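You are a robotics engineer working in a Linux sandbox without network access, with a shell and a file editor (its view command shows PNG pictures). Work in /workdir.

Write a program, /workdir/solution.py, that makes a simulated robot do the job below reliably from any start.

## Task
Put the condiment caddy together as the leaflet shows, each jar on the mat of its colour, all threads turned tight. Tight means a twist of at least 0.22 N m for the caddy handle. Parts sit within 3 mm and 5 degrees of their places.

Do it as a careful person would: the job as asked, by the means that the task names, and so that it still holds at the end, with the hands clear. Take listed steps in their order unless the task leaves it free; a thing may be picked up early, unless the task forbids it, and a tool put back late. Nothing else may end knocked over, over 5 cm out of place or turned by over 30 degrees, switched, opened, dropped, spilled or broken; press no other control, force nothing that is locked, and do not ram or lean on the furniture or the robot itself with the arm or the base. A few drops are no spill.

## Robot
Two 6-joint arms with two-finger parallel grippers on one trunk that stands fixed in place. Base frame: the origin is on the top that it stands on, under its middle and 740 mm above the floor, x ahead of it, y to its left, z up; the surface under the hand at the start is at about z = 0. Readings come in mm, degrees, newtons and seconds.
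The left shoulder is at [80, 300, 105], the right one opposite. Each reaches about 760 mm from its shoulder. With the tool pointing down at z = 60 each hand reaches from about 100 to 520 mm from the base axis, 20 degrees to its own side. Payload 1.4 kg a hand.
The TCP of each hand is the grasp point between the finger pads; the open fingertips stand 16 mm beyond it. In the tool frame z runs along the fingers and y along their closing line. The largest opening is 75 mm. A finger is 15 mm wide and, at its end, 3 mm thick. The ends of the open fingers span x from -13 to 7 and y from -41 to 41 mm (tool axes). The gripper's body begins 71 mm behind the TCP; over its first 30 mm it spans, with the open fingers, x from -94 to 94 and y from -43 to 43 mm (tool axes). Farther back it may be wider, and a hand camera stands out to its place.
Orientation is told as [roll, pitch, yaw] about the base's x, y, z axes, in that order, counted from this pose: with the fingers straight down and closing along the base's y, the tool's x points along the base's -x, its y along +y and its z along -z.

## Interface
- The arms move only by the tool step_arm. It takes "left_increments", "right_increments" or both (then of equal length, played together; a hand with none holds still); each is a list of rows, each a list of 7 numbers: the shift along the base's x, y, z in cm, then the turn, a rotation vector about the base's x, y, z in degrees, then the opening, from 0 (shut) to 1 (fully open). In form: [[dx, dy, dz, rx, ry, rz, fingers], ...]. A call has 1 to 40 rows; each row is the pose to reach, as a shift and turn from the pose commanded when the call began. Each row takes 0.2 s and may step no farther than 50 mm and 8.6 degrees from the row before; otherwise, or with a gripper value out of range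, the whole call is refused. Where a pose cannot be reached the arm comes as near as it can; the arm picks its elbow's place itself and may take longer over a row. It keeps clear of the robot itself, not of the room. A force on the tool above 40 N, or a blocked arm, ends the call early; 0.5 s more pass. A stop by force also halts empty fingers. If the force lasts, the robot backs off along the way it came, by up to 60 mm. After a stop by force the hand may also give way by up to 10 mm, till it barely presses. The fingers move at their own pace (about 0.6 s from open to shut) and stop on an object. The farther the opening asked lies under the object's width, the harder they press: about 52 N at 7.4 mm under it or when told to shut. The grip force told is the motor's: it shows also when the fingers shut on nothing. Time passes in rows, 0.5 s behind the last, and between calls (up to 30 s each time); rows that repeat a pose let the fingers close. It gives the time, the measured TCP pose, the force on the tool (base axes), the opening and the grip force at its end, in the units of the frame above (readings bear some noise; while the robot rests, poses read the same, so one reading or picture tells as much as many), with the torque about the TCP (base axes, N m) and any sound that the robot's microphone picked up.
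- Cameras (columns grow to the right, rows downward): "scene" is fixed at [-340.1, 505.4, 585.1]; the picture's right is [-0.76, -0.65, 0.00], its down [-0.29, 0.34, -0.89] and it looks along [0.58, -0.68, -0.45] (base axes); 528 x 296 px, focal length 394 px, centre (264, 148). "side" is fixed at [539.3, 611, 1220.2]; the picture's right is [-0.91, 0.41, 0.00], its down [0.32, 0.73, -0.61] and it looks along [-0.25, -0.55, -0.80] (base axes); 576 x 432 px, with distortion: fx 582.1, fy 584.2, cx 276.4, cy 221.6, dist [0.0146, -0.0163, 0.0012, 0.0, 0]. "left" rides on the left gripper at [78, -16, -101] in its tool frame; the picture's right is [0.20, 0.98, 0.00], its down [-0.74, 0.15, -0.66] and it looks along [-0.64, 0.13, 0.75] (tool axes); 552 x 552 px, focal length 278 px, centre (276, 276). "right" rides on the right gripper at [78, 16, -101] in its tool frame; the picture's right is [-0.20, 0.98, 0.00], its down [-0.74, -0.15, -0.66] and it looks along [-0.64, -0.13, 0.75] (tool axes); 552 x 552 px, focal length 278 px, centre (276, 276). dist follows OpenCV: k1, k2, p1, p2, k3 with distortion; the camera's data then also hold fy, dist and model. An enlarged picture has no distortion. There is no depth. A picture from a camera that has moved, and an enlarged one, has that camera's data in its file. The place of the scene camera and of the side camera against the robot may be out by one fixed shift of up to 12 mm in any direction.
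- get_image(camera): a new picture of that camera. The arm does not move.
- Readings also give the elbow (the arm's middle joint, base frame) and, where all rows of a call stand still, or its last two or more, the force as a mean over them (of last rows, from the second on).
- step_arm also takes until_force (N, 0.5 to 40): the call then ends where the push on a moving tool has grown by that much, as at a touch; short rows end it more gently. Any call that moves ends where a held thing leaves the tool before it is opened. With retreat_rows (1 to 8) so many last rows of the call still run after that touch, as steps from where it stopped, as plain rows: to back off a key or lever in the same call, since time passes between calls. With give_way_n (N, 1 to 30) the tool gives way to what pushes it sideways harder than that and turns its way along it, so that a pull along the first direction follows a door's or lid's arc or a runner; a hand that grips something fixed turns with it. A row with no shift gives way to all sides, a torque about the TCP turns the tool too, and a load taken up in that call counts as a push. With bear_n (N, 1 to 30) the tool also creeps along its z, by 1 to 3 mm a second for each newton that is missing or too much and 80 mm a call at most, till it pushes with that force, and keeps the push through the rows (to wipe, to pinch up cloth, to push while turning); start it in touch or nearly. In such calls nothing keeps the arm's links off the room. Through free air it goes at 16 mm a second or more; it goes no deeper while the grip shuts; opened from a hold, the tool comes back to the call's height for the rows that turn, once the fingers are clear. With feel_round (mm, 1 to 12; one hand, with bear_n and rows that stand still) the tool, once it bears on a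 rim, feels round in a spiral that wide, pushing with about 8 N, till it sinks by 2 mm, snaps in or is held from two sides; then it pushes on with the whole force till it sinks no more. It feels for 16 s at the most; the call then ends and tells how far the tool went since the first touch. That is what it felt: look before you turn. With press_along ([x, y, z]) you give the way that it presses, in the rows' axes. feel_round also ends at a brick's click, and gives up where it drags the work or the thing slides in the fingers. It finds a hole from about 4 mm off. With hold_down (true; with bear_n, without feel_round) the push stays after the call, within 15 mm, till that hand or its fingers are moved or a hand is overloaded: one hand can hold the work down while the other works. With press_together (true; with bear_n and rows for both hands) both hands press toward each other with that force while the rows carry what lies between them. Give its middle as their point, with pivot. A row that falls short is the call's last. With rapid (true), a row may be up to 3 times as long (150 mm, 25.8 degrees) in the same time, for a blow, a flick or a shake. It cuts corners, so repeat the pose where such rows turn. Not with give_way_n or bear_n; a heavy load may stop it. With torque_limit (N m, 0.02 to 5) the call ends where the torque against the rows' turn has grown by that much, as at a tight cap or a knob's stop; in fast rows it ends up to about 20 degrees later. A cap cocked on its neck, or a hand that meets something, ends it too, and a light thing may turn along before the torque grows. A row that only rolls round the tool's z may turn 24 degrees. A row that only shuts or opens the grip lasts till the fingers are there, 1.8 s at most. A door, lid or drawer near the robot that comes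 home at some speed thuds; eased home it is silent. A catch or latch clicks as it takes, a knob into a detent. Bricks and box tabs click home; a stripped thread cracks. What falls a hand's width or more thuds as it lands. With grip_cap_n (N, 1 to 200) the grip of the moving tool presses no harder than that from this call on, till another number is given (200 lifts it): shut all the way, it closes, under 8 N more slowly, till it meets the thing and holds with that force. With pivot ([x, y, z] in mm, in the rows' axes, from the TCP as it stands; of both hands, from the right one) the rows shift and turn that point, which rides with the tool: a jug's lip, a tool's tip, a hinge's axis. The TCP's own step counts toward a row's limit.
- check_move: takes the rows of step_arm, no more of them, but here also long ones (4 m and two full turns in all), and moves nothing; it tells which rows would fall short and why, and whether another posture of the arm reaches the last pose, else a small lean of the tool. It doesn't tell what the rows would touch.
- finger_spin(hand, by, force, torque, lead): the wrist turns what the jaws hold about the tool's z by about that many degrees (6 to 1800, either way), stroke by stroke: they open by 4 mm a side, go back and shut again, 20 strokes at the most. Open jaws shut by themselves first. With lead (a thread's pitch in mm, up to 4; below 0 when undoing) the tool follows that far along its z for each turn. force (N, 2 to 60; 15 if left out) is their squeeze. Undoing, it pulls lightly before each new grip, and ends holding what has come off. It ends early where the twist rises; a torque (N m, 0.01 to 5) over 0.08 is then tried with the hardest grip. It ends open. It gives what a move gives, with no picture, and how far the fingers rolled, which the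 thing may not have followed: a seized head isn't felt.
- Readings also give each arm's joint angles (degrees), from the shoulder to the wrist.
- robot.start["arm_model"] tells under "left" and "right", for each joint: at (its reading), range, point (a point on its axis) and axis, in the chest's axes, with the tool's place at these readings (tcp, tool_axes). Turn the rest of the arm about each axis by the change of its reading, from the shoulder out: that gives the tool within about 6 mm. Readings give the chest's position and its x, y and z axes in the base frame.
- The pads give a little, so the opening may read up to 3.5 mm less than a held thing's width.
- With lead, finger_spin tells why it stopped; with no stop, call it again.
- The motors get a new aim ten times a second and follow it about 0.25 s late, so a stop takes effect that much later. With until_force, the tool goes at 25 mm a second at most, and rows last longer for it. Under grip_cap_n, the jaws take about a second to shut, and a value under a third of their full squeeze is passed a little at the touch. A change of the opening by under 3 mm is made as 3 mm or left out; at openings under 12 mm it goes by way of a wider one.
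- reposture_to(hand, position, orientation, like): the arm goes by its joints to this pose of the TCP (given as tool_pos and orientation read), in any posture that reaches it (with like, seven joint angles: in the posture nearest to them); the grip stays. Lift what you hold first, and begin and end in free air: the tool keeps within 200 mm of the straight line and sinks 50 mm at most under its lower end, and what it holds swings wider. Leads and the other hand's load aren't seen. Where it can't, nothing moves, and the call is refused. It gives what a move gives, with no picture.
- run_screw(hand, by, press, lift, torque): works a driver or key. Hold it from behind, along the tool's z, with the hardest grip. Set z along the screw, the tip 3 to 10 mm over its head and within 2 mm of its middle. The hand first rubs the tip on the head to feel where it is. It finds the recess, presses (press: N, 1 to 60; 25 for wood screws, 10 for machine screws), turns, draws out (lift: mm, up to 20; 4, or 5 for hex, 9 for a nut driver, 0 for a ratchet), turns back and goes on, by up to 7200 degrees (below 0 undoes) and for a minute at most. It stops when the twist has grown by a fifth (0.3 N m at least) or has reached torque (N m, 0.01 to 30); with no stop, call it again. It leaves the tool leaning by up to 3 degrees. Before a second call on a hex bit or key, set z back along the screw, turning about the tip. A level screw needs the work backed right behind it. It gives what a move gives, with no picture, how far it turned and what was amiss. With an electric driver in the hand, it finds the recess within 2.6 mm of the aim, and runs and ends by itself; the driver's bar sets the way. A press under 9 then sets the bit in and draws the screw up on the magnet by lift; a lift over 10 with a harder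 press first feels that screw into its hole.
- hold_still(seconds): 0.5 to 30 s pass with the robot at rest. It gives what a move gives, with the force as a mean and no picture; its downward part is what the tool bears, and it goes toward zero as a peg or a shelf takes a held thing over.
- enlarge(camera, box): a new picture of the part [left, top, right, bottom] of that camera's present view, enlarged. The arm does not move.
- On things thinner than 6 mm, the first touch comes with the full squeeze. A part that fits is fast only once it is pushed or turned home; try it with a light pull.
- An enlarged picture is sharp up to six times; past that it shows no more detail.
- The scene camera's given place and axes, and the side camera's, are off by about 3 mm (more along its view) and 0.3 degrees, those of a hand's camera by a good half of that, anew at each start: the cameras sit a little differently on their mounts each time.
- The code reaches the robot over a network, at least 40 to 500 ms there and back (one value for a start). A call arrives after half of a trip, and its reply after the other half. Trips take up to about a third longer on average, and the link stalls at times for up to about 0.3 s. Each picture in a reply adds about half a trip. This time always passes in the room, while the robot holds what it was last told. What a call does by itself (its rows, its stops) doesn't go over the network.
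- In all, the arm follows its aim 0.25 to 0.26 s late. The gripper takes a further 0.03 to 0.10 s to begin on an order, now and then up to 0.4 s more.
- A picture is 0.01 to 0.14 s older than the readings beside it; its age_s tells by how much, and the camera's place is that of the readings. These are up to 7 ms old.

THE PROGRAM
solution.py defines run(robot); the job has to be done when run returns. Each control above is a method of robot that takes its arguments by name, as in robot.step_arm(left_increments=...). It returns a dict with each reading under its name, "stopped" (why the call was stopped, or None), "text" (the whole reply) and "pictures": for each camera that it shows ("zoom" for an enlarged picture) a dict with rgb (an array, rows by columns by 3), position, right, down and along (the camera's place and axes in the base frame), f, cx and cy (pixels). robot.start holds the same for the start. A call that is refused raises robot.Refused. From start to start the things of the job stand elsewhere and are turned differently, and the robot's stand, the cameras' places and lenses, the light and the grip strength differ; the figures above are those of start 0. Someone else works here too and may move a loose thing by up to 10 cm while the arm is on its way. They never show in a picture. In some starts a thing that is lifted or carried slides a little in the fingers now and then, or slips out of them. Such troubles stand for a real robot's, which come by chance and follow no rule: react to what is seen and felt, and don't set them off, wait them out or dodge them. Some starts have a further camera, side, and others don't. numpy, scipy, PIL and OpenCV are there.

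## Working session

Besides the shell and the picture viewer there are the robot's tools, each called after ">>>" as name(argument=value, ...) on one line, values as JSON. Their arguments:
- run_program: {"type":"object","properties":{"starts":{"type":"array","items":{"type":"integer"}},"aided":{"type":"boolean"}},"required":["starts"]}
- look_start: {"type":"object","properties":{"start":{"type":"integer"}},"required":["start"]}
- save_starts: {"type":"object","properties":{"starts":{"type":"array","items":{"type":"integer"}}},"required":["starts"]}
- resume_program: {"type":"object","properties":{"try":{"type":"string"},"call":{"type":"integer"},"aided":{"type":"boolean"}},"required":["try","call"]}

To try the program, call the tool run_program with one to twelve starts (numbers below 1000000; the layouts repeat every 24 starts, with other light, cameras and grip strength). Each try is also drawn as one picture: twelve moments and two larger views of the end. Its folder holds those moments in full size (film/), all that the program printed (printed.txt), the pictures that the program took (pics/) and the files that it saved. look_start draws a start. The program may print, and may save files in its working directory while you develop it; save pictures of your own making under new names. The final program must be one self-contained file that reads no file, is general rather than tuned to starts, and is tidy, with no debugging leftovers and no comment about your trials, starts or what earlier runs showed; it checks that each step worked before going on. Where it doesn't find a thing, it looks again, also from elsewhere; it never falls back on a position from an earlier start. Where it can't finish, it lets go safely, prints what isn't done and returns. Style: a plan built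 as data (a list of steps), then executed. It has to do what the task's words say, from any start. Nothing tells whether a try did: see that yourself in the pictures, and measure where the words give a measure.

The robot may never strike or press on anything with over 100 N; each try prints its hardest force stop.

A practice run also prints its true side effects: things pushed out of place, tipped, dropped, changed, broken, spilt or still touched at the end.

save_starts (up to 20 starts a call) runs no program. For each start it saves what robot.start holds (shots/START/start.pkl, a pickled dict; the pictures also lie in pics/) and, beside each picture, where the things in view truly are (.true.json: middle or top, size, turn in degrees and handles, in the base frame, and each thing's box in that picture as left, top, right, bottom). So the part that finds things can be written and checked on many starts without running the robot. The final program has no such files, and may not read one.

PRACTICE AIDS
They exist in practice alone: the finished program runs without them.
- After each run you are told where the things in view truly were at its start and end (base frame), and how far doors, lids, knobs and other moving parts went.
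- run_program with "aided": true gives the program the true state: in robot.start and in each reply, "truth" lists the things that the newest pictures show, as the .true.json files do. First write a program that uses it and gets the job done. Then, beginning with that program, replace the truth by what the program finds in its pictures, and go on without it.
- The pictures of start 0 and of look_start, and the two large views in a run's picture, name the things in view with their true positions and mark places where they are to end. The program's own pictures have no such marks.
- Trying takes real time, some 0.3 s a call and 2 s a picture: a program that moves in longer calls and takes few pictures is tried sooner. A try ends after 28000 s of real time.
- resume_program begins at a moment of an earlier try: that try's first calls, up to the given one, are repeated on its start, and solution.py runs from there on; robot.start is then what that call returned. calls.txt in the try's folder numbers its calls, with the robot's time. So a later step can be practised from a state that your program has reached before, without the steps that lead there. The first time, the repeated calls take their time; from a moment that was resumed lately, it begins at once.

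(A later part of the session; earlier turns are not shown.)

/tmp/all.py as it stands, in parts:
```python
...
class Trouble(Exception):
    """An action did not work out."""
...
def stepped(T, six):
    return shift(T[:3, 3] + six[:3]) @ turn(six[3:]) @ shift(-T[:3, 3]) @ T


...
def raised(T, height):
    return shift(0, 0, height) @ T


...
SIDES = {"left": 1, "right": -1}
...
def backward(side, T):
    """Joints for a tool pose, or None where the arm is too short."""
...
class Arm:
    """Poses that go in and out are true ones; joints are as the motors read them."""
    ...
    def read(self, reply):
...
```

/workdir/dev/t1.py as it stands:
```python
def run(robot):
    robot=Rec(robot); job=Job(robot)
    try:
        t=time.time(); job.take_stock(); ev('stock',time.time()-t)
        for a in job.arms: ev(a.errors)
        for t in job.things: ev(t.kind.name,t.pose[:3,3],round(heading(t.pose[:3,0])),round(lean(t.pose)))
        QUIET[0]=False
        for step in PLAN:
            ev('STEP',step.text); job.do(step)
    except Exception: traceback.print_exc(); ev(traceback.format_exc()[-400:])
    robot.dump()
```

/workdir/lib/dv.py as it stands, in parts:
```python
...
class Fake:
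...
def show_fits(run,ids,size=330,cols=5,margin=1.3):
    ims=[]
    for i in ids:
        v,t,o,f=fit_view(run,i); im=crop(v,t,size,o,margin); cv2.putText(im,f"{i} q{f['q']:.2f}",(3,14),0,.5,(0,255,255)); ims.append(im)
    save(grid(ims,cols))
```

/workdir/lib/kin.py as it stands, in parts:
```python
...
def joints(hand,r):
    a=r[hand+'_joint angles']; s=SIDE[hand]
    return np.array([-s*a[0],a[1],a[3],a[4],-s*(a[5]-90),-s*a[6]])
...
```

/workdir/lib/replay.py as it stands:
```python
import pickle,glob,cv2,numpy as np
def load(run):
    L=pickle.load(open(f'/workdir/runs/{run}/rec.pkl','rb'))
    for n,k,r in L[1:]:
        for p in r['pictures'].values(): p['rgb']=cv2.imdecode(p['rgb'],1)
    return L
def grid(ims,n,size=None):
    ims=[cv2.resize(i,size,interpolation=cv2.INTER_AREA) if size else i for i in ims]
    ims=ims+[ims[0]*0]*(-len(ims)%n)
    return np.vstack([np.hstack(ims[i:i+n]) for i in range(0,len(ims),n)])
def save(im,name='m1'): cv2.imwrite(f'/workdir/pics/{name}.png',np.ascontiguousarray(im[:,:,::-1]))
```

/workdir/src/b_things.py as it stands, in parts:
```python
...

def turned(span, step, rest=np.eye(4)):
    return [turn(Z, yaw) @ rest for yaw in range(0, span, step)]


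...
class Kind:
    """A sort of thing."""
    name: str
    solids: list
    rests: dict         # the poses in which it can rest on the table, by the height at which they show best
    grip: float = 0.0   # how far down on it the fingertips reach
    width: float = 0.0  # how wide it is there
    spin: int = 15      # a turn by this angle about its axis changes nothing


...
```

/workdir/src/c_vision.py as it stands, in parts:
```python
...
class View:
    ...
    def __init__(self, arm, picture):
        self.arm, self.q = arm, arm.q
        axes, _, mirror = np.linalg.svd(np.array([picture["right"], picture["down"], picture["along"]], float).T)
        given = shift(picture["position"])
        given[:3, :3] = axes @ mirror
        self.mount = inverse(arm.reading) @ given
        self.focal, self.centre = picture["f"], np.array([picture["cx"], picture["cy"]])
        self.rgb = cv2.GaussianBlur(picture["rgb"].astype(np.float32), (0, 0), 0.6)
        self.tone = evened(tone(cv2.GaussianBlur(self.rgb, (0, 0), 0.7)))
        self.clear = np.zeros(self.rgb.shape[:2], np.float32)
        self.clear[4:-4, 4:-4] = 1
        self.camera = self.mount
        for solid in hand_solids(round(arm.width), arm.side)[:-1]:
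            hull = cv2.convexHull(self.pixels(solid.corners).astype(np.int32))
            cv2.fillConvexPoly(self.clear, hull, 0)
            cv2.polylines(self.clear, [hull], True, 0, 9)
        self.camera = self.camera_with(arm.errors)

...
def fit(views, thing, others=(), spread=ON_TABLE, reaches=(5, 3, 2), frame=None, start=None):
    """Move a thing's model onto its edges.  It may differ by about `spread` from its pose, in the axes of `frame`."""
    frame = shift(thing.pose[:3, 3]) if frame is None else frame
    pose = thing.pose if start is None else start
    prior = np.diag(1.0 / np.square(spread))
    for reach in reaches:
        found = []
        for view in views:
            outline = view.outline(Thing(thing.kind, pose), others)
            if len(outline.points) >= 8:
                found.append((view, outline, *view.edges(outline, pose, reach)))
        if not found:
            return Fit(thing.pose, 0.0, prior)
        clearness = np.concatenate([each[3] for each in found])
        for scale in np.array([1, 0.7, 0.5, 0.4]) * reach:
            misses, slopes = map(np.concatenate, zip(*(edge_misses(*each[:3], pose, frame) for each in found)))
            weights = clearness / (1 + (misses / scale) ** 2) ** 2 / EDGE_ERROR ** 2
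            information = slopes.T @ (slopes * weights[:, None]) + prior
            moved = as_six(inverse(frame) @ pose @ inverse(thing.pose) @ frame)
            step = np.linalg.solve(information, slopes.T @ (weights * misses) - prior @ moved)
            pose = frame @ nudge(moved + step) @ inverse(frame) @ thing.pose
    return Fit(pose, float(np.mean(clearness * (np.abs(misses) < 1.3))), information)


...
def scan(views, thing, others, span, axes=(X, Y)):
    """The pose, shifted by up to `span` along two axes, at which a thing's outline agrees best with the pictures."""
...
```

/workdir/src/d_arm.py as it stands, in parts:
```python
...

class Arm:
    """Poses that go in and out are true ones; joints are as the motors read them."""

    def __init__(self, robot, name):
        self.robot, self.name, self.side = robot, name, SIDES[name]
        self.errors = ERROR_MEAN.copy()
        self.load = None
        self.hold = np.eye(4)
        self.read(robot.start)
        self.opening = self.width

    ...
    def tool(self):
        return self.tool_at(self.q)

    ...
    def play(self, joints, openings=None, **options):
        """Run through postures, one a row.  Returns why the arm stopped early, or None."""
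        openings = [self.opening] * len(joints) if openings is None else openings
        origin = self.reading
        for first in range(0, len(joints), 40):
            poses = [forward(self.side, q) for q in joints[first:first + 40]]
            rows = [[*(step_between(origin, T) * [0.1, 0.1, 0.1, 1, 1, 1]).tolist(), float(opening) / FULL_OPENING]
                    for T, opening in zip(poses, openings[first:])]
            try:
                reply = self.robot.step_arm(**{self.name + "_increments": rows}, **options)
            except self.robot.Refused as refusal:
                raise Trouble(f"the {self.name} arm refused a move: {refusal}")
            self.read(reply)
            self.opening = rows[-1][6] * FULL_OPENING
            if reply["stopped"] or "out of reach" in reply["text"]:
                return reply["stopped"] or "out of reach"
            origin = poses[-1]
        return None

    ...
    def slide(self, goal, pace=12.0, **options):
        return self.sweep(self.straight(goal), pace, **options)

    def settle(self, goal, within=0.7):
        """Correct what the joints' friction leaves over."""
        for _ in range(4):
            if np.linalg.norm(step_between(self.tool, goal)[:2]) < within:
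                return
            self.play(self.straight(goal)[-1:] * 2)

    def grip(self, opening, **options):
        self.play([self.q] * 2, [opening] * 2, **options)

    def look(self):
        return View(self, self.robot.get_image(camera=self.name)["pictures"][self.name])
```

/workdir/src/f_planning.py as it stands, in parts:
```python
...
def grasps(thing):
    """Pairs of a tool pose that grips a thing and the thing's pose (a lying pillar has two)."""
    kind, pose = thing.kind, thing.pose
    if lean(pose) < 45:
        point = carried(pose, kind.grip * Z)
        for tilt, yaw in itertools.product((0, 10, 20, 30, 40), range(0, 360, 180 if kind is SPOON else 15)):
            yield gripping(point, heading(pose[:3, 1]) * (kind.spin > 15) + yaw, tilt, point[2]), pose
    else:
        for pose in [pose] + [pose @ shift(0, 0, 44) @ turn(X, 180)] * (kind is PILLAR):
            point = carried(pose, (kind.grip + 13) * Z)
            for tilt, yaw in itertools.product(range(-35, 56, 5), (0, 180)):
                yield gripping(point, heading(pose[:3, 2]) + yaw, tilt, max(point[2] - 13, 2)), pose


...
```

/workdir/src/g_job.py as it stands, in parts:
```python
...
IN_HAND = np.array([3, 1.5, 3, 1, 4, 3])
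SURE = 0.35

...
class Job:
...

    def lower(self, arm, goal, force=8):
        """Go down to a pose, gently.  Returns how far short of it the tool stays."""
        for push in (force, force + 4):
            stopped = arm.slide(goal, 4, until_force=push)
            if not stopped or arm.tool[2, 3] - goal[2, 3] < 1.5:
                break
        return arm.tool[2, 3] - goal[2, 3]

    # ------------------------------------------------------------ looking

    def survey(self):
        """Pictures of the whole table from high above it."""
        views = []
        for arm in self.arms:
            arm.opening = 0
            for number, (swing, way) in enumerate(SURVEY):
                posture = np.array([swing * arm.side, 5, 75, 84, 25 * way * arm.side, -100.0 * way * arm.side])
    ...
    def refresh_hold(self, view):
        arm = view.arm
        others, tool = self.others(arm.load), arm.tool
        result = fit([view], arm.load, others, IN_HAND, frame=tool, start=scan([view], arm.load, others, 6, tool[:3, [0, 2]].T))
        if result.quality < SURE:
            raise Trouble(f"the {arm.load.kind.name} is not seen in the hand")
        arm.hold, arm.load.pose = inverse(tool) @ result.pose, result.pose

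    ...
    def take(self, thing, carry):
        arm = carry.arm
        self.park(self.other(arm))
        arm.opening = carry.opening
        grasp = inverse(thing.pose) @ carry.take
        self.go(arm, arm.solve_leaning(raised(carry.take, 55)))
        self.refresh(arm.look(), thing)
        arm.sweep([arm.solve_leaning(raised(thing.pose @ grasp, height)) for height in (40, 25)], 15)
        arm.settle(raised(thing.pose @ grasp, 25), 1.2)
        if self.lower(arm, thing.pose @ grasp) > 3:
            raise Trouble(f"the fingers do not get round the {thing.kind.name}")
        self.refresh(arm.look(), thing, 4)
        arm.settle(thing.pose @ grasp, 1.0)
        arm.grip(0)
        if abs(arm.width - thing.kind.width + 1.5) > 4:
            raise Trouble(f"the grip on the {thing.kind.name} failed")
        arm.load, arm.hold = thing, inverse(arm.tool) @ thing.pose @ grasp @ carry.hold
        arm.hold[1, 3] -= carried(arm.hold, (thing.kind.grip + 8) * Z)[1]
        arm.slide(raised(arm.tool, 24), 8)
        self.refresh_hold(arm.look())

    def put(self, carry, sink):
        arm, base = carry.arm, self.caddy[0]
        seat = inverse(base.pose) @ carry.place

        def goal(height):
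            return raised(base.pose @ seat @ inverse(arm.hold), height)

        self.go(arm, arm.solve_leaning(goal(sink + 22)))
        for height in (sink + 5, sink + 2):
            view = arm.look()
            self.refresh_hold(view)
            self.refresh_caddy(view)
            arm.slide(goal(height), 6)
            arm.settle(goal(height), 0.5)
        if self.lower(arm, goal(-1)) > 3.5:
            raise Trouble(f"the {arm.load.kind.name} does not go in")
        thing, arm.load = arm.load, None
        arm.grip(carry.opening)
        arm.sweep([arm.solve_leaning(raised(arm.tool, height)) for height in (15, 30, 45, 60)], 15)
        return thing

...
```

View /workdir/pics/m1.png

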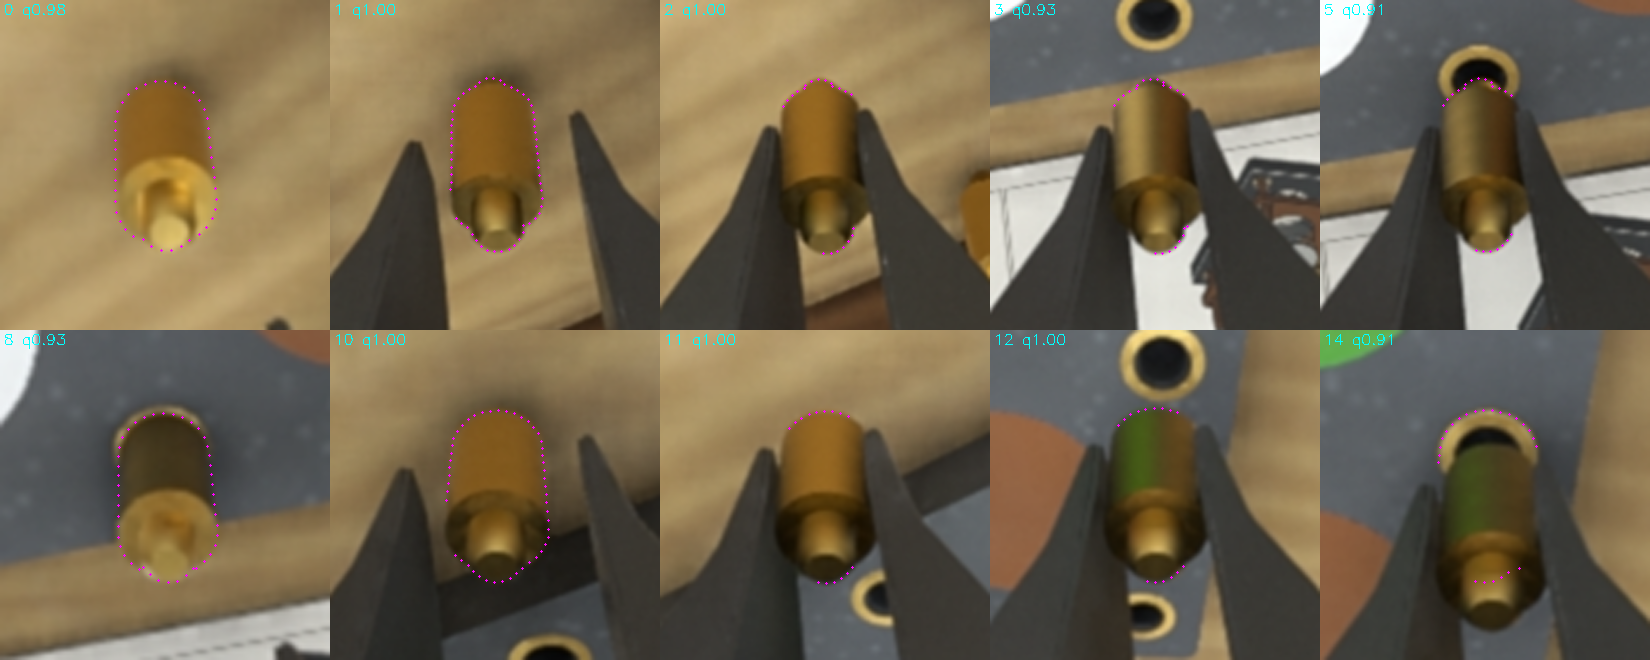

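```bash
cd /workdir && cat > lib/fric.py <<'E'
import sys; sys.path.insert(0,'/workdir/lib')
from dv import *
def moves(run):
    L=pickle.load(open(f'/workdir/runs/{run}/rec.pkl','rb')); out=[]
    for name in SIDES:
        a=Arm(Fake(L[0][2]),name); cmd=a.reading.copy()
        for i,(n,k,r) in enumerate(L[1:],1):
            if n!='step_arm' or name+'_increments' not in k: continue
            rows=np.array(k[name+'_increments']); q0=a.q
            c0=backward(a.side,cmd); path=[backward(a.side,stepped(cmd,x[:6]*[10,10,10,1,1,1])) for x in rows]
            cmd=stepped(cmd,rows[-1][:6]*[10,10,10,1,1,1]); a.read(r)
            if r['stopped'] or 'out of reach' in r['text']: break
            out.append(dict(i=i,arm=name,q0=q0,q1=a.q,c0=c0,c1=path[-1],path=np.array([c0]+path),k=k))
    return out
if __name__=='__main__':
    M=moves(sys.argv[1]); np.set_printoptions(precision=2,suppress=True,linewidth=200)
    for m in M:
        if m['arm']=='right' and m['i']>50: print(m['i'],len(m['path'])-1,'dcmd',' '.join('%6.2f'%x for x in m['c1']-m['c0']),'| lag',' '.join('%5.2f'%x for x in m['c1']-m['q1']))
E
timeout 100 python3 lib/fric.py 012_start0; python3 - <<'E'
import pickle
L=pickle.load(open('/workdir/runs/012_start0/rec.pkl','rb'))
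print(L[77][2]['text']); print(L[0][2].keys())
E
```

```text
52 12 dcmd  -3.01  26.61 -17.92  26.09   8.22  57.26 | lag -0.27 -0.04  0.55 -0.54 -0.34  0.12
54 9 dcmd  -7.49  -2.17   5.79   1.46  -8.94  38.12 | lag -0.20 -0.32  0.53 -0.38 -0.37  0.22
56 11 dcmd -68.09   5.27 -34.67   9.64  -0.00 -94.68 | lag -0.50  0.05 -0.61  0.35 -0.35 -0.42
70 9 dcmd  36.37 -12.96  47.44 -24.65  -0.85  -4.59 | lag -0.04 -0.16  0.35 -0.32 -0.11 -0.34
72 5 dcmd   0.53   1.32   6.77  -8.03  -0.02  -1.03 | lag  0.36  0.31  0.43 -0.50 -0.14 -0.02
73 2 dcmd   0.40   0.44   0.09  -0.18  -0.03   0.32 | lag  0.29  0.18  0.39 -0.38 -0.13  0.22
74 9 dcmd  -0.08   1.68   4.47  -6.19   0.02   0.25 | lag -0.02  0.33  0.34 -0.42 -0.14  0.24
76 2 dcmd   0.09   0.19   0.07  -0.11  -0.86  -5.06 | lag -0.02 -0.09  0.20 -0.21 -0.32 -0.27
77 2 dcmd   0.00  -0.00   0.00   0.00   0.00   0.00 | lag  0.14 -0.05  0.18 -0.18  0.04 -0.02
78 6 dcmd  -0.00  -1.78  -4.30   6.08  -0.00  -0.00 | lag -0.11 -0.34 -0.24  0.03  0.02 -0.16
80 15 dcmd  38.58  26.06 -32.23   5.60   2.59  13.84 | lag  0.20  0.46  0.04 -0.25  0.05  0.03
82 6 dcmd   0.28   1.23   3.40  -4.10  -0.05   0.15 | lag  0.11  0.46 -0.08 -0.20 -0.10 -0.10
84 3 dcmd  -0.01  -0.45   1.23  -1.51  -0.07  -0.28 | lag  0.02 -0.26  0.17 -0.28 -0.12 -0.05
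85 2 dcmd  -0.09  -0.72   0.26  -0.07  -0.02   0.05 | lag -0.04 -0.73  0.21 -0.27 -0.15  0.02
86 5 dcmd  -0.07   0.17   2.03  -2.63  -0.03   0.07 | lag -0.03 -0.18  0.20 -0.44 -0.13  0.08
87 2 dcmd   0.00  -0.00   0.00   0.00   0.00   0.00 | lag  0.08 -0.14  0.11 -0.17 -0.05  0.09
88 7 dcmd  -0.00  -2.05 -11.26  13.31  -0.00  -0.00 | lag  0.02 -0.35 -0.26  0.30 -0.03  0.13
90 9 dcmd   5.43 -36.20  37.46   9.97  -0.56  21.78 | lag -0.24 -0.16  0.32 -0.07 -0.18 -0.16
92 5 dcmd  -0.48   1.21   7.17  -7.98  -0.26  -0.19 | lag -0.11  0.22  0.22 -0.24 -0.31 -0.24
93 9 dcmd   0.13   2.13   4.72  -6.73  -0.13  -0.08 | lag -0.12  0.19  0.37 -0.24 -0.21  0.04
95 2 dcmd  -1.02  -0.60   0.55   0.14   0.07   3.44 | lag -0.22 -0.22  0.28 -0.03 -0.07  0.09
96 2 dcmd   0.00   0.00   0.00  -0.00   0.00  -0.00 | lag -0.18 -0.17  0.25 -0.05 -0.07 -0.07
97 6 dcmd   0.00  -1.72  -4.62   6.35   0.00   0.00 | lag -0.34 -0.14 -0.39  0.33 -0.06 -0.33
99 12 dcmd  13.64  34.07 -36.07   2.12  -0.05 -23.15 | lag  0.34  0.22 -0.06  0.15  0.00 -0.14
101 6 dcmd   0.27   1.67   2.55  -3.19  -0.27  -0.24 | lag  0.09  0.11  0.13  0.00 -0.07 -0.00
102 2 dcmd  -0.25  -0.12   0.21  -0.15  -0.06   0.14 | lag  0.08 -0.06  0.06  0.08 -0.12  0.18
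104 4 dcmd  -0.52   3.30  -4.31   3.54  -0.33  -0.16 | lag -0.30  0.01 -0.04  0.05 -0.30 -0.04
105 2 dcmd  -0.38   0.08  -0.12  -0.03  -0.18  -0.22 | lag -0.14  0.19 -0.28  0.15 -0.29 -0.31
106 2 dcmd   0.16   0.18  -0.24   0.10   0.02  -0.27 | lag -0.10  0.35 -0.49  0.25 -0.28 -0.40
107 2 dcmd   0.04   0.16  -0.21   0.09   0.00  -0.09 | lag -0.04  0.29 -0.31  0.27 -0.29 -0.38
108 2 dcmd   0.06  -0.06   0.18   0.03  -0.01   0.02 | lag -0.13  0.01 -0.13  0.22 -0.20 -0.00
109 5 dcmd  -0.09   0.39   2.12  -2.66   0.09   0.38 | lag  0.05  0.21  0.98 -0.74 -0.14  0.24
t: 226.9
left_tool_pos: [157.4, 567.3, 246.6]
left_orientation: [-0.4, -21.4, 70.1]
left_contact_force: [-0.2, -2.1, -1.7]
left_mean force: [-0.17, -1.4, -1.69]
left_wrist_torque: [0.03, 0.0, 0.0]
left_grip_width: 0.0
left_grasp_force: 40.3
left_joint angles: [-70.2, -1.2, 0.0, 77.2, 82.6, 89.5, -0.1]
left_elbow: [65.0, 314.0, 369.1]
right_tool_pos: [238.7, -418.3, 32.2]
right_orientation: [0.2, -10.4, -23.0]
right_contact_force: [0.9, -0.5, 0.2]
right_mean force: [0.18, 0.03, -0.23]
right_wrist_torque: [0.01, 0.04, 0.02]
right_grip_width: 17.0
right_grasp_force: 52.0
right_joint angles: [-33.1, -9.0, 0.0, 133.5, 45.3, 87.9, -10.0]
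right_elbow: [41.9, -287.9, 365.9]
right joints allow a turn about the tool's z of: [140.0, -110.0]
chest position: [0.0, 0.0, 105.2]
chest axes: [[1.0, 0.0, 0.0], [0.0, 1.0, 0.0], [0.0, 0.0, 1.0]]
dict_keys(['stopped', 'text', 't', 'left_tool_pos', 'left_orientation', 'left_contact_force', 'left_wrist_torque', 'left_grip_width', 'left_grasp_force', 'left_joint angles', 'left_elbow', 'right_tool_pos', 'right_orientation', 'right_contact_force', 'right_wrist_torque', 'right_grip_width', 'right_grasp_force', 'right_joint angles', 'right_elbow', 'chest position', 'chest axes', 'truth', 'pictures', 'arm_model'])
```

```bash
cd /workdir && python3 - <<'E'
s=open('src/c_vision.py').read()
s=s.replace("""    prior = np.diag(1.0 / np.square(spread))
""","""    prior = np.diag(1.0 / np.square(spread))
    if thing.kind.spin == ROUND:
        axis = pose[:3, 2] @ frame[:3, :3]
        prior[3:, 3:] += 100 * np.outer(axis, axis)
""").replace("cv2.polylines(self.clear, [hull], True, 0, 9)","cv2.polylines(self.clear, [hull], True, 0, 7)")
open('src/c_vision.py','w').write(s)
s=open('src/b_things.py').read()
s=s.replace("    spin: int = 15      #","    spin: int = ROUND   #").replace("def turned(","ROUND = 15\n\n\ndef turned(")
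open('src/b_things.py','w').write(s)
s=open('src/f_planning.py').read()
s=s.replace("(kind.spin > 15)","(kind.spin != ROUND)")
open('src/f_planning.py','w').write(s)
s=open('src/d_arm.py').read()
s=s.replace("        self.load = None\n","        self.drag = np.zeros(6)\n        self.load = None\n")
s=s.replace('''        origin = self.reading
        for first''','''        origin, drag, aims = self.reading, self.drag, []
        for before, q in zip([self.q, *joints], joints):
            drag = np.clip(drag + 0.7 * (q - before), -FRICTION_LAG, FRICTION_LAG)
            aims.append(q + drag - self.drag)
        self.drag = drag
        for first''').replace("for q in joints[first:first + 40]]","for q in aims[first:first + 40]]")
s=s.replace("""        self.play([self.q] * 2, [opening] * 2, **options)
""","""        self.play([self.q] * 2, [opening] * 2, **options)
        self.drag = self.drag / 2
""")
s=s.replace("class Arm:","FRICTION_LAG = np.array([0.2, 0.2, 0.26, 0.26, 0.14, 0.14])\n\n\nclass Arm:")
open('src/d_arm.py','w').write(s)
s=open('src/g_job.py').read()
a=s.index('    def lower('); b=s.index('    # ------------------------------------------------------------ looking')
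s=s[:a]+'''    def lower(self, arm, goal, press=0.0):
        """Go down to a pose, and aim `press` below it.  Returns how far short of the pose the tool stays."""
        arm.slide(raised(goal, -press), 5)
        return arm.tool[2, 3] - goal[2, 3]

'''+s[b:]
s=s.replace("""        result = fit([view], arm.load, others, IN_HAND, frame=tool, start=scan([view], arm.load, others, 6, tool[:3, [0, 2]].T))
""","""        result = fit([view], arm.load, others, IN_HAND, (2, 2), tool)
        if result.quality < 0.45:
            result = fit([view], arm.load, others, IN_HAND, frame=tool, start=scan([view], arm.load, others, 6, tool[:3, [0, 2]].T))
""")
s=s.replace("""        arm.settle(raised(thing.pose @ grasp, 25), 1.2)
""","").replace("arm.settle(thing.pose @ grasp, 1.0)","arm.settle(thing.pose @ grasp, 1.5)")
s=s.replace("""        for height in (sink + 5, sink + 2):""","""        for height in (sink + 8, sink + 2.5):""").replace("""            arm.settle(goal(height), 0.5)
        if self.lower(arm, goal(-1)) > 3.5:
            raise Trouble(f"the {arm.load.kind.name} does not go in")
""","""        arm.settle(goal(height), 1.0)
        if self.lower(arm, goal(0), 4) > 3:
            raise Trouble(f"the {arm.load.kind.name} does not go in")
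""")
s=s.replace("SURE = 0.35","SURE = 0.3")
open('src/g_job.py','w').write(s)
E
./build.sh dev/t1.py
```

```text
(no output)
```

>>> run_program(starts=[0], aided=true)

```text
start 0: the program ran to its end; ended at 453 s after 192 calls; force stops 0; side effects: jar nam pla is still touched; picture: runs/013_start0/film.png
truly, at the start (base frame, mm): caddy base middle [318.0, -266.0, 42.0], turned 1.0 degrees; ring plate middle [491.0, 63.0, 12.0], turned -71.0 degrees; brass pillar middle [187.0, -257.0, 22.0], turned -134.0 degrees; condiment spoon middle [404.0, -420.0, 69.0], turned -90.0 degrees; chilli flake jar middle [110.0, -533.0, 35.0], turned 102.0 degrees; jar lid middle [369.0, -741.0, 15.0], turned 48.0 degrees; brass pillar middle [241.0, -418.0, 22.0], turned 95.0 degrees; condiment spoon middle [404.0, -462.0, 69.0], turned -90.0 degrees; sugar jar middle [168.0, 82.0, 35.0], turned -160.0 degrees; jar lid middle [207.0, 249.0, 15.0], turned 147.0 degrees; brass pillar middle [313.0, -404.0, 22.0], turned -60.0 degrees; condiment spoon middle [404.0, -504.0, 69.0], turned -90.0 degrees; fish sauce jar middle [257.0, -71.0, 35.0], turned -120.0 degrees; jar lid middle [269.0, 87.0, 15.0], turned -106.0 degrees; brass pillar middle [381.0, -667.0, 22.0], turned 85.0 degrees; condiment spoon middle [404.0, -546.0, 69.0], turned -90.0 degrees
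truly, at the end (base frame, mm): caddy base middle [318.0, -266.0, 42.0], turned 1.0 degrees; ring plate middle [317.0, -266.0, 60.0], turned -88.0 degrees; brass pillar middle [315.0, -184.0, 35.0], turned -88.0 degrees; condiment spoon middle [404.0, -420.0, 69.0], turned -90.0 degrees; chilli flake jar middle [110.0, -533.0, 35.0], turned 102.0 degrees; jar lid middle [369.0, -741.0, 15.0], turned 48.0 degrees; brass pillar middle [399.0, -264.0, 35.0], turned 127.0 degrees; condiment spoon middle [404.0, -462.0, 69.0], turned -90.0 degrees; sugar jar middle [168.0, 82.0, 35.0], turned -160.0 degrees; jar lid middle [207.0, 249.0, 15.0], turned 147.0 degrees; brass pillar middle [319.0, -349.0, 35.0], turned -74.0 degrees; condiment spoon middle [404.0, -504.0, 69.0], turned -90.0 degrees; fish sauce jar middle [354.0, -221.0, 91.0], turned -148.0 degrees; jar lid middle [269.0, 87.0, 15.0], turned -106.0 degrees; brass pillar middle [235.0, -268.0, 35.0], turned -109.0 degrees; condiment spoon middle [404.0, -546.0, 69.0], turned -90.0 degrees
.3 -0.  -0.  -0. ] at [255.2 -69.8   0.4]
[180]     r 5 rows  at [256.8 -69.9  83.4] miss [ 1.6 -0.1 -1.   0.1  0.  -0. ] F [ 0.2 -0.1  1. ] w65.2 
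[181]     r 7 rows  at [255.4 -69.5  60.6] miss [0.2 0.2 1.2 0.2 0.  0.2] F [1.8 0.5 1. ] w65.2 
[182]   fit#55 brown jar  q0.47 moved [ 0.7  0.3 -1.1 -0.  -0.  -0. ] at [255.8 -69.4  -0.8]
[183]     r 2 rows  at [255.4 -69.6  60.5] miss [ 0.  -0.1 -0.1 -0.3 -0.3 -0. ] F [ 1.9 -0.4  2. ] w51.0 
[184]     r 5 rows  at [254.3 -69.4  79.3] miss [-1.1  0.3 -5.2 -0.6  0.4 -0. ] F [-0.8 -1.1 -3.1] w51.0 
[185]   fit#56 brown jar held q0.52 moved [ 2.3  2.4 -2.5  0.8 -1.1  0. ] at [256.5 -67.3  15.6]
[186]     r 13 rows  at [ 357.3 -219.5  142.9] miss [ 1.3  1.1  2.1  0.4 -0.3  0.1] F [ 0.5  0.5 -0.7] w51.0 
[187]   fit#57 brown jar held q0.46 moved [-0.4 -0.6 -0.4 -0.1  0.2 -0. ] at [ 359.8 -218.7   78.7]
[187]   fit#58 ring plate  q0.66 moved [ 0.4 -0.8 -0.1 -0.2 -0.  -0. ] at [ 316.4 -265.9   45.8]
[188]     r 5 rows  at [ 357.1 -219.8  124.9] miss [ 0.4  1.  -2.   0.   0.1  0.2] F [ 1.6  1.1 -0.5] w51.0 
[189]   fit#59 brown jar held q0.45 moved [-0.1 -0.4  0.2 -0.1  0.1 -0. ] at [ 359.3 -220.    60.9]
[189]   fit#60 brown jar held q0.55 moved [ 0.3 -0.4  3.3 -0.2 -7.  -0. ] at [ 366.5 -217.4   58.2]
[189]   fit#61 ring plate  q0.64 moved [-0.1 -0.1  0.1 -0.2 -0.   0.2] at [ 316.2 -266.    45.8]
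[190]     r 3 rows  at [ 356.2 -221.1  125.1] miss [-0.8 -1.2  0.5 -0.1 -0.6 -0.3] F [-6.5 -2.5 -4.6] w51.0 
[191]     r 2 rows  at [ 357.5 -220.4  125. ] miss [ 0.6 -0.5  0.4  0.1 -0.2 -0.1] F [-1.5 -0.7 -2.5] w51.0 
[192]     r 11 rows  at [ 356.1 -219.5  114.2] miss [-0.8  0.4 31.1  0.9 -2.9  0.1] F [ 3.5  0.7 18.6] w51.0 
Traceback (most recent call last):
  File "solution.py", line 1221, in run
    ev('STEP',step.text); job.do(step)
                          ~~~~~~^^^^^^
  File "solution.py", line 1159, in do
    self.put(carry, step.sink)
    ~~~~~~~~^^^^^^^^^^^^^^^^^^
  File "solution.py", line 1144, in put
    raise Trouble(f"the {arm.load.kind.name} does not go in")
<run_path>.Trouble: the brown jar does not go in
[192] back (most recent call last):
  File "solution.py", line 1221, in run
    ev('STEP',step.text); job.do(step)
                          ~~~~~~^^^^^^
  File "solution.py", line 1159, in do
    self.put(carry, step.sink)
    ~~~~~~~~^^^^^^^^^^^^^^^^^^
  File "solution.py", line 1144, in put
    raise Trouble(f"the {arm.load.kind.name} does not go in")
<run_path>.Trouble: the brown jar does not go in
```

```bash
cd /workdir; grep -v '^\[68\]' runs/013_start0/printed.txt | cut -c1-150 | grep -E 'STEP|fit#|rouble' | tail -70
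```

```text
[79]   fit#4 base  q0.95 moved [-0.4  0.3 -0.2 -0.  -0.   0.1] at [ 317.5 -265.5   -0.2]
[81]   fit#5 pillar held q0.91 moved [ 0.4  0.2 -0.1  0.1  0.2  0. ] at [ 400.3 -262.3   27.6]
[81]   fit#6 base  q0.92 moved [-0.1  0.3  0.2  0.   0.   0. ] at [ 317.4 -265.2    0.1]
[86]   fit#7 base  q0.98 moved [ 0.1 -0.6  0.2 -0.1 -0.1 -0.1] at [ 317.5 -265.8    0.3]
[86]   fit#8 pillar  q0.91 moved [-0.6  0.5 -0.1  0.  -0.   0. ] at [ 398.9 -263.9   11.3]
[86] STEP pillar 2
[88]   fit#9 pillar  q1.00 moved [-0.9  0.3 -0.2  0.  -0.  -0. ] at [ 186.5 -255.5   -1.3]
[91]   fit#10 pillar  q0.96 moved [-0.  -0.3 -0.5 -0.  -0.  -0. ] at [ 186.5 -255.8   -1.8]
[95]   fit#11 pillar held q1.00 moved [ 1.2  0.5  0.1  0.  -0.3  0. ] at [ 185.7 -256.8   21.6]
[97]   fit#12 pillar held q1.00 moved [-0.  -0.2  0.  -0.  -0.1 -0. ] at [ 318.1 -183.2   40.2]
[97]   fit#13 base  q0.98 moved [-0.2  0.5 -0.3  0.2  0.3  0.2] at [ 317.3 -265.3   -0.1]
[99]   fit#14 pillar held q0.99 moved [-0.1 -0.2  0.1 -0.2  0.2  0. ] at [ 313.9 -183.9   29.2]
[99]   fit#15 base  q0.97 moved [ 0.2 -0.3  0.2  0.1  0.   0. ] at [ 317.5 -265.6    0.1]
[104]   fit#16 base  q0.98 moved [-0.7 -1.1 -0.   0.   0.1 -0.3] at [ 316.8 -266.7    0.1]
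[104]   fit#17 pillar  q0.98 moved [ 0.6  0.7 -0.1  0.  -0.  -0. ] at [ 316.2 -184.1   11.3]
[104] STEP pillar 3
[106]   fit#18 pillar  q1.00 moved [-0.9  0.5 -0.2 -0.  -0.   0. ] at [ 311.7 -402.7   -0.3]
[109]   fit#19 pillar  q0.97 moved [ 0.2 -0.6 -0.5 -0.  -0.   0. ] at [ 312.  -403.3   -0.9]
[112]   fit#20 pillar held q1.00 moved [ 0.3  0.  -0.5  0.1 -0.4 -0. ] at [ 309.2 -401.8   20.3]
[114]   fit#21 pillar held q1.00 moved [-0.  -0.2 -0.5 -0.3 -0.6  0. ] at [ 320.1 -349.7   41.8]
[114]   fit#22 base  q0.97 moved [ 0.3  0.4 -0.2 -0.2 -0.1  0.1] at [ 317.1 -266.3   -0.1]
[116]   fit#23 pillar held q1.00 moved [-0.4  0.6 -0.2  0.4  1.4 -0. ] at [ 315.7 -348.    26. ]
[116]   fit#24 base  q0.96 moved [ 0.3  0.2  0.2  0.  -0.   0. ] at [ 317.5 -266.     0.1]
[122]   fit#25 base  q0.96 moved [-0.1 -0.4  0.  -0.1  0.  -0.1] at [ 317.4 -266.4    0.1]
[122]   fit#26 pillar  q1.00 moved [ 0.5 -0.6 -0.3 -0.  -0.  -0. ] at [ 319.1 -349.    10.8]
[122] STEP pillar 4
[124]   fit#27 pillar  q0.90 moved [ 0.5  0.5 -0.1 -0.  -0.   0. ] at [ 380.6 -666.2    0. ]
[127]   fit#28 pillar  q1.00 moved [-1.4 -1.6 -0.1 -0.1  0.   0. ] at [ 379.2 -667.8   -0. ]
[131]   fit#29 pillar held q1.00 moved [-0.2  0.  -0.2 -0.1  0.4 -0. ] at [ 379.3 -667.3   26.2]
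[133]   fit#30 pillar held q0.95 moved [-1.   0.4 -0.5  0.1  0.3  0. ] at [ 235.3 -267.3   41. ]
[133]   fit#31 base  q0.96 moved [-0.4  1.3 -0.1  0.1 -0.   0.2] at [ 317.  -265.1   -0.1]
[135]   fit#32 pillar held q1.00 moved [-0.4 -0.   0.1  0.   0.4 -0. ] at [ 232.9 -266.7   28.4]
[135]   fit#33 base  q0.95 moved [ 0.  -0.2 -0.1 -0.   0.1  0. ] at [ 317.  -265.3   -0.2]
[141]   fit#34 base  q0.95 moved [-0.3  0.2  0.2  0.   0.  -0. ] at [ 316.7 -265.1   -0. ]
[141]   fit#35 pillar  q0.99 moved [-0.6  0.1 -0.1  0.  -0.  -0. ] at [ 234.2 -266.7   11.2]
[141] STEP ring plate
[143]   fit#36 ring plate  q0.68 moved [ 0.8 -1.8  2.1  0.  -0.1  0.2] at [492.1  63.2  -0.4]
[146]   fit#37 ring plate  q0.66 moved [-0.6 -1.6 -0.5  0.1 -0.1 -0.3] at [491.4  61.6  -0.9]
[150]   fit#38 ring plate held q0.65 moved [-0.2  0.1  0.3  0.4 -0.4 -0.5] at [486.2  56.7  17.1]
[152]   fit#39 ring plate held q0.56 moved [ 0.4 -0.  -0.6  0.1 -0.6 -0.5] at [ 317.3 -263.2  109.2]
[152]   fit#40 base  q1.00 moved [ 0.7 -1.2  0.  -0.  -0.1 -0.3] at [ 317.4 -266.3    0. ]
[154]   fit#41 ring plate held q0.60 moved [-0.1  0.1  0.3 -0.  -0.1 -0.2] at [ 317.8 -265.6   91.3]
[154]   fit#42 base  q0.94 moved [-0.3 -0.  -0.  -0.1 -0.1 -0.2] at [ 317.1 -266.4   -0. ]
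[159]   fit#43 ring plate  q0.67 moved [ 1.2  1.  -0.1  0.   0.2 -0.5] at [ 318.3 -265.4   45.9]
[159]   fit#44 ring plate  q0.64 moved [-0.  -0.   0.  -0.   0.1  0. ] at [ 318.3 -265.4   45.9]
[159] STEP green jar
[161]   fit#45 green jar  q0.51 moved [-1.6 -0.5 -0.3 -0.  -0.   0. ] at [ 126.6 -448.     0.2]
[164]   fit#46 green jar  q0.57 moved [ 0.7 -1.7 -1.8 -0.1  0.   0. ] at [ 127.4 -449.7   -1.6]
[167]   fit#47 green jar held q0.70 moved [-0.2 -2.1 -1.6 -0.9 -0.1  0. ] at [ 126.5 -450.5   18. ]
[169]   fit#48 green jar held q0.55 moved [-0.7  0.3 -1.1 -0.   0.3 -0. ] at [ 276.  -223.    75.2]
[169]   fit#49 ring plate  q0.80 moved [-1.4 -0.2  0.1  0.  -0.3 -0.3] at [ 316.9 -265.6   46. ]
[171]   fit#50 green jar held q0.53 moved [ 0.1 -0.   0.5 -0.1 -0.2 -0. ] at [ 273.6 -220.5   64.4]
[171]   fit#51 ring plate  q0.79 moved [ 0.1  1.1  0.1 -0.1 -0.2  0.3] at [ 317.  -264.6   46.2]
[177]   fit#52 ring plate  q0.77 moved [-1.  -0.5 -0.3 -0.1  0.   1.7] at [ 315.9 -265.1   45.9]
[177]   fit#53 green jar  q0.73 moved [-0.6  0.  -0.2  0.  -0.   0. ] at [ 270.2 -222.6   19.3]
[177] STEP brown jar
[179]   fit#54 brown jar  q0.47 moved [-1.9  1.2 -0.3 -0.  -0.  -0. ] at [255.2 -69.8   0.4]
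[182]   fit#55 brown jar  q0.47 moved [ 0.7  0.3 -1.1 -0.  -0.  -0. ] at [255.8 -69.4  -0.8]
[185]   fit#56 brown jar held q0.52 moved [ 2.3  2.4 -2.5  0.8 -1.1  0. ] at [256.5 -67.3  15.6]
[187]   fit#57 brown jar held q0.46 moved [-0.4 -0.6 -0.4 -0.1  0.2 -0. ] at [ 359.8 -218.7   78.7]
[187]   fit#58 ring plate  q0.66 moved [ 0.4 -0.8 -0.1 -0.2 -0.  -0. ] at [ 316.4 -265.9   45.8]
[189]   fit#59 brown jar held q0.45 moved [-0.1 -0.4  0.2 -0.1  0.1 -0. ] at [ 359.3 -220.    60.9]
[189]   fit#60 brown jar held q0.55 moved [ 0.3 -0.4  3.3 -0.2 -7.  -0. ] at [ 366.5 -217.4   58.2]
[189]   fit#61 ring plate  q0.64 moved [-0.1 -0.1  0.1 -0.2 -0.   0.2] at [ 316.2 -266.    45.8]
    ev('STEP',step.text); job.do(step)
    raise Trouble(f"the {arm.load.kind.name} does not go in")
<run_path>.Trouble: the brown jar does not go in
    ev('STEP',step.text); job.do(step)
    raise Trouble(f"the {arm.load.kind.name} does not go in")
<run_path>.Trouble: the brown jar does not go in
```

```bash
cd /workdir; ls -l --time-style=full-iso runs/013_start0/pics | grep png | awk '{print $7,$9}' | cut -c1-8,19- | sed -n '1p;5p;12p;24p;25p;30p;36p;37p;43p;49p;55p;61p;67p;73p;76p' | tr '\n' ' '; ls runs/013_start0; tail -3 runs/013_start0/calls.txt | cut -c1-200; timeout 100 python3 -c "
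import sys; sys.path.insert(0,'lib')
from dv import *
show_fits('013_start0',[36,38,39,43,45,46,47,50,53,54,55,56,57,59,58],size=380,margin=1.25)"
```

```text
00:00:00 000_left.png 00:00:00 006_left.png 00:00:00 022_left.png 00:00:00 053_right.png 00:00:00 056_right.png 00:00:00 068_right.png 00:00:00 085_left.png 00:00:00 089_right.png 00:00:00 108_right.png 00:00:00 128_right.png 00:00:00 148_right.png 00:00:00 169_right.png 00:00:00 188_right.png 00:00:00 208_right.png 00:00:00 216_right.png calls.txt
film
film.png
fits.pkl
pics
printed.txt
rec.pkl
solution.py
190 449.2 s step_arm
191 450.2 s step_arm
192 453.0 s step_arm
```

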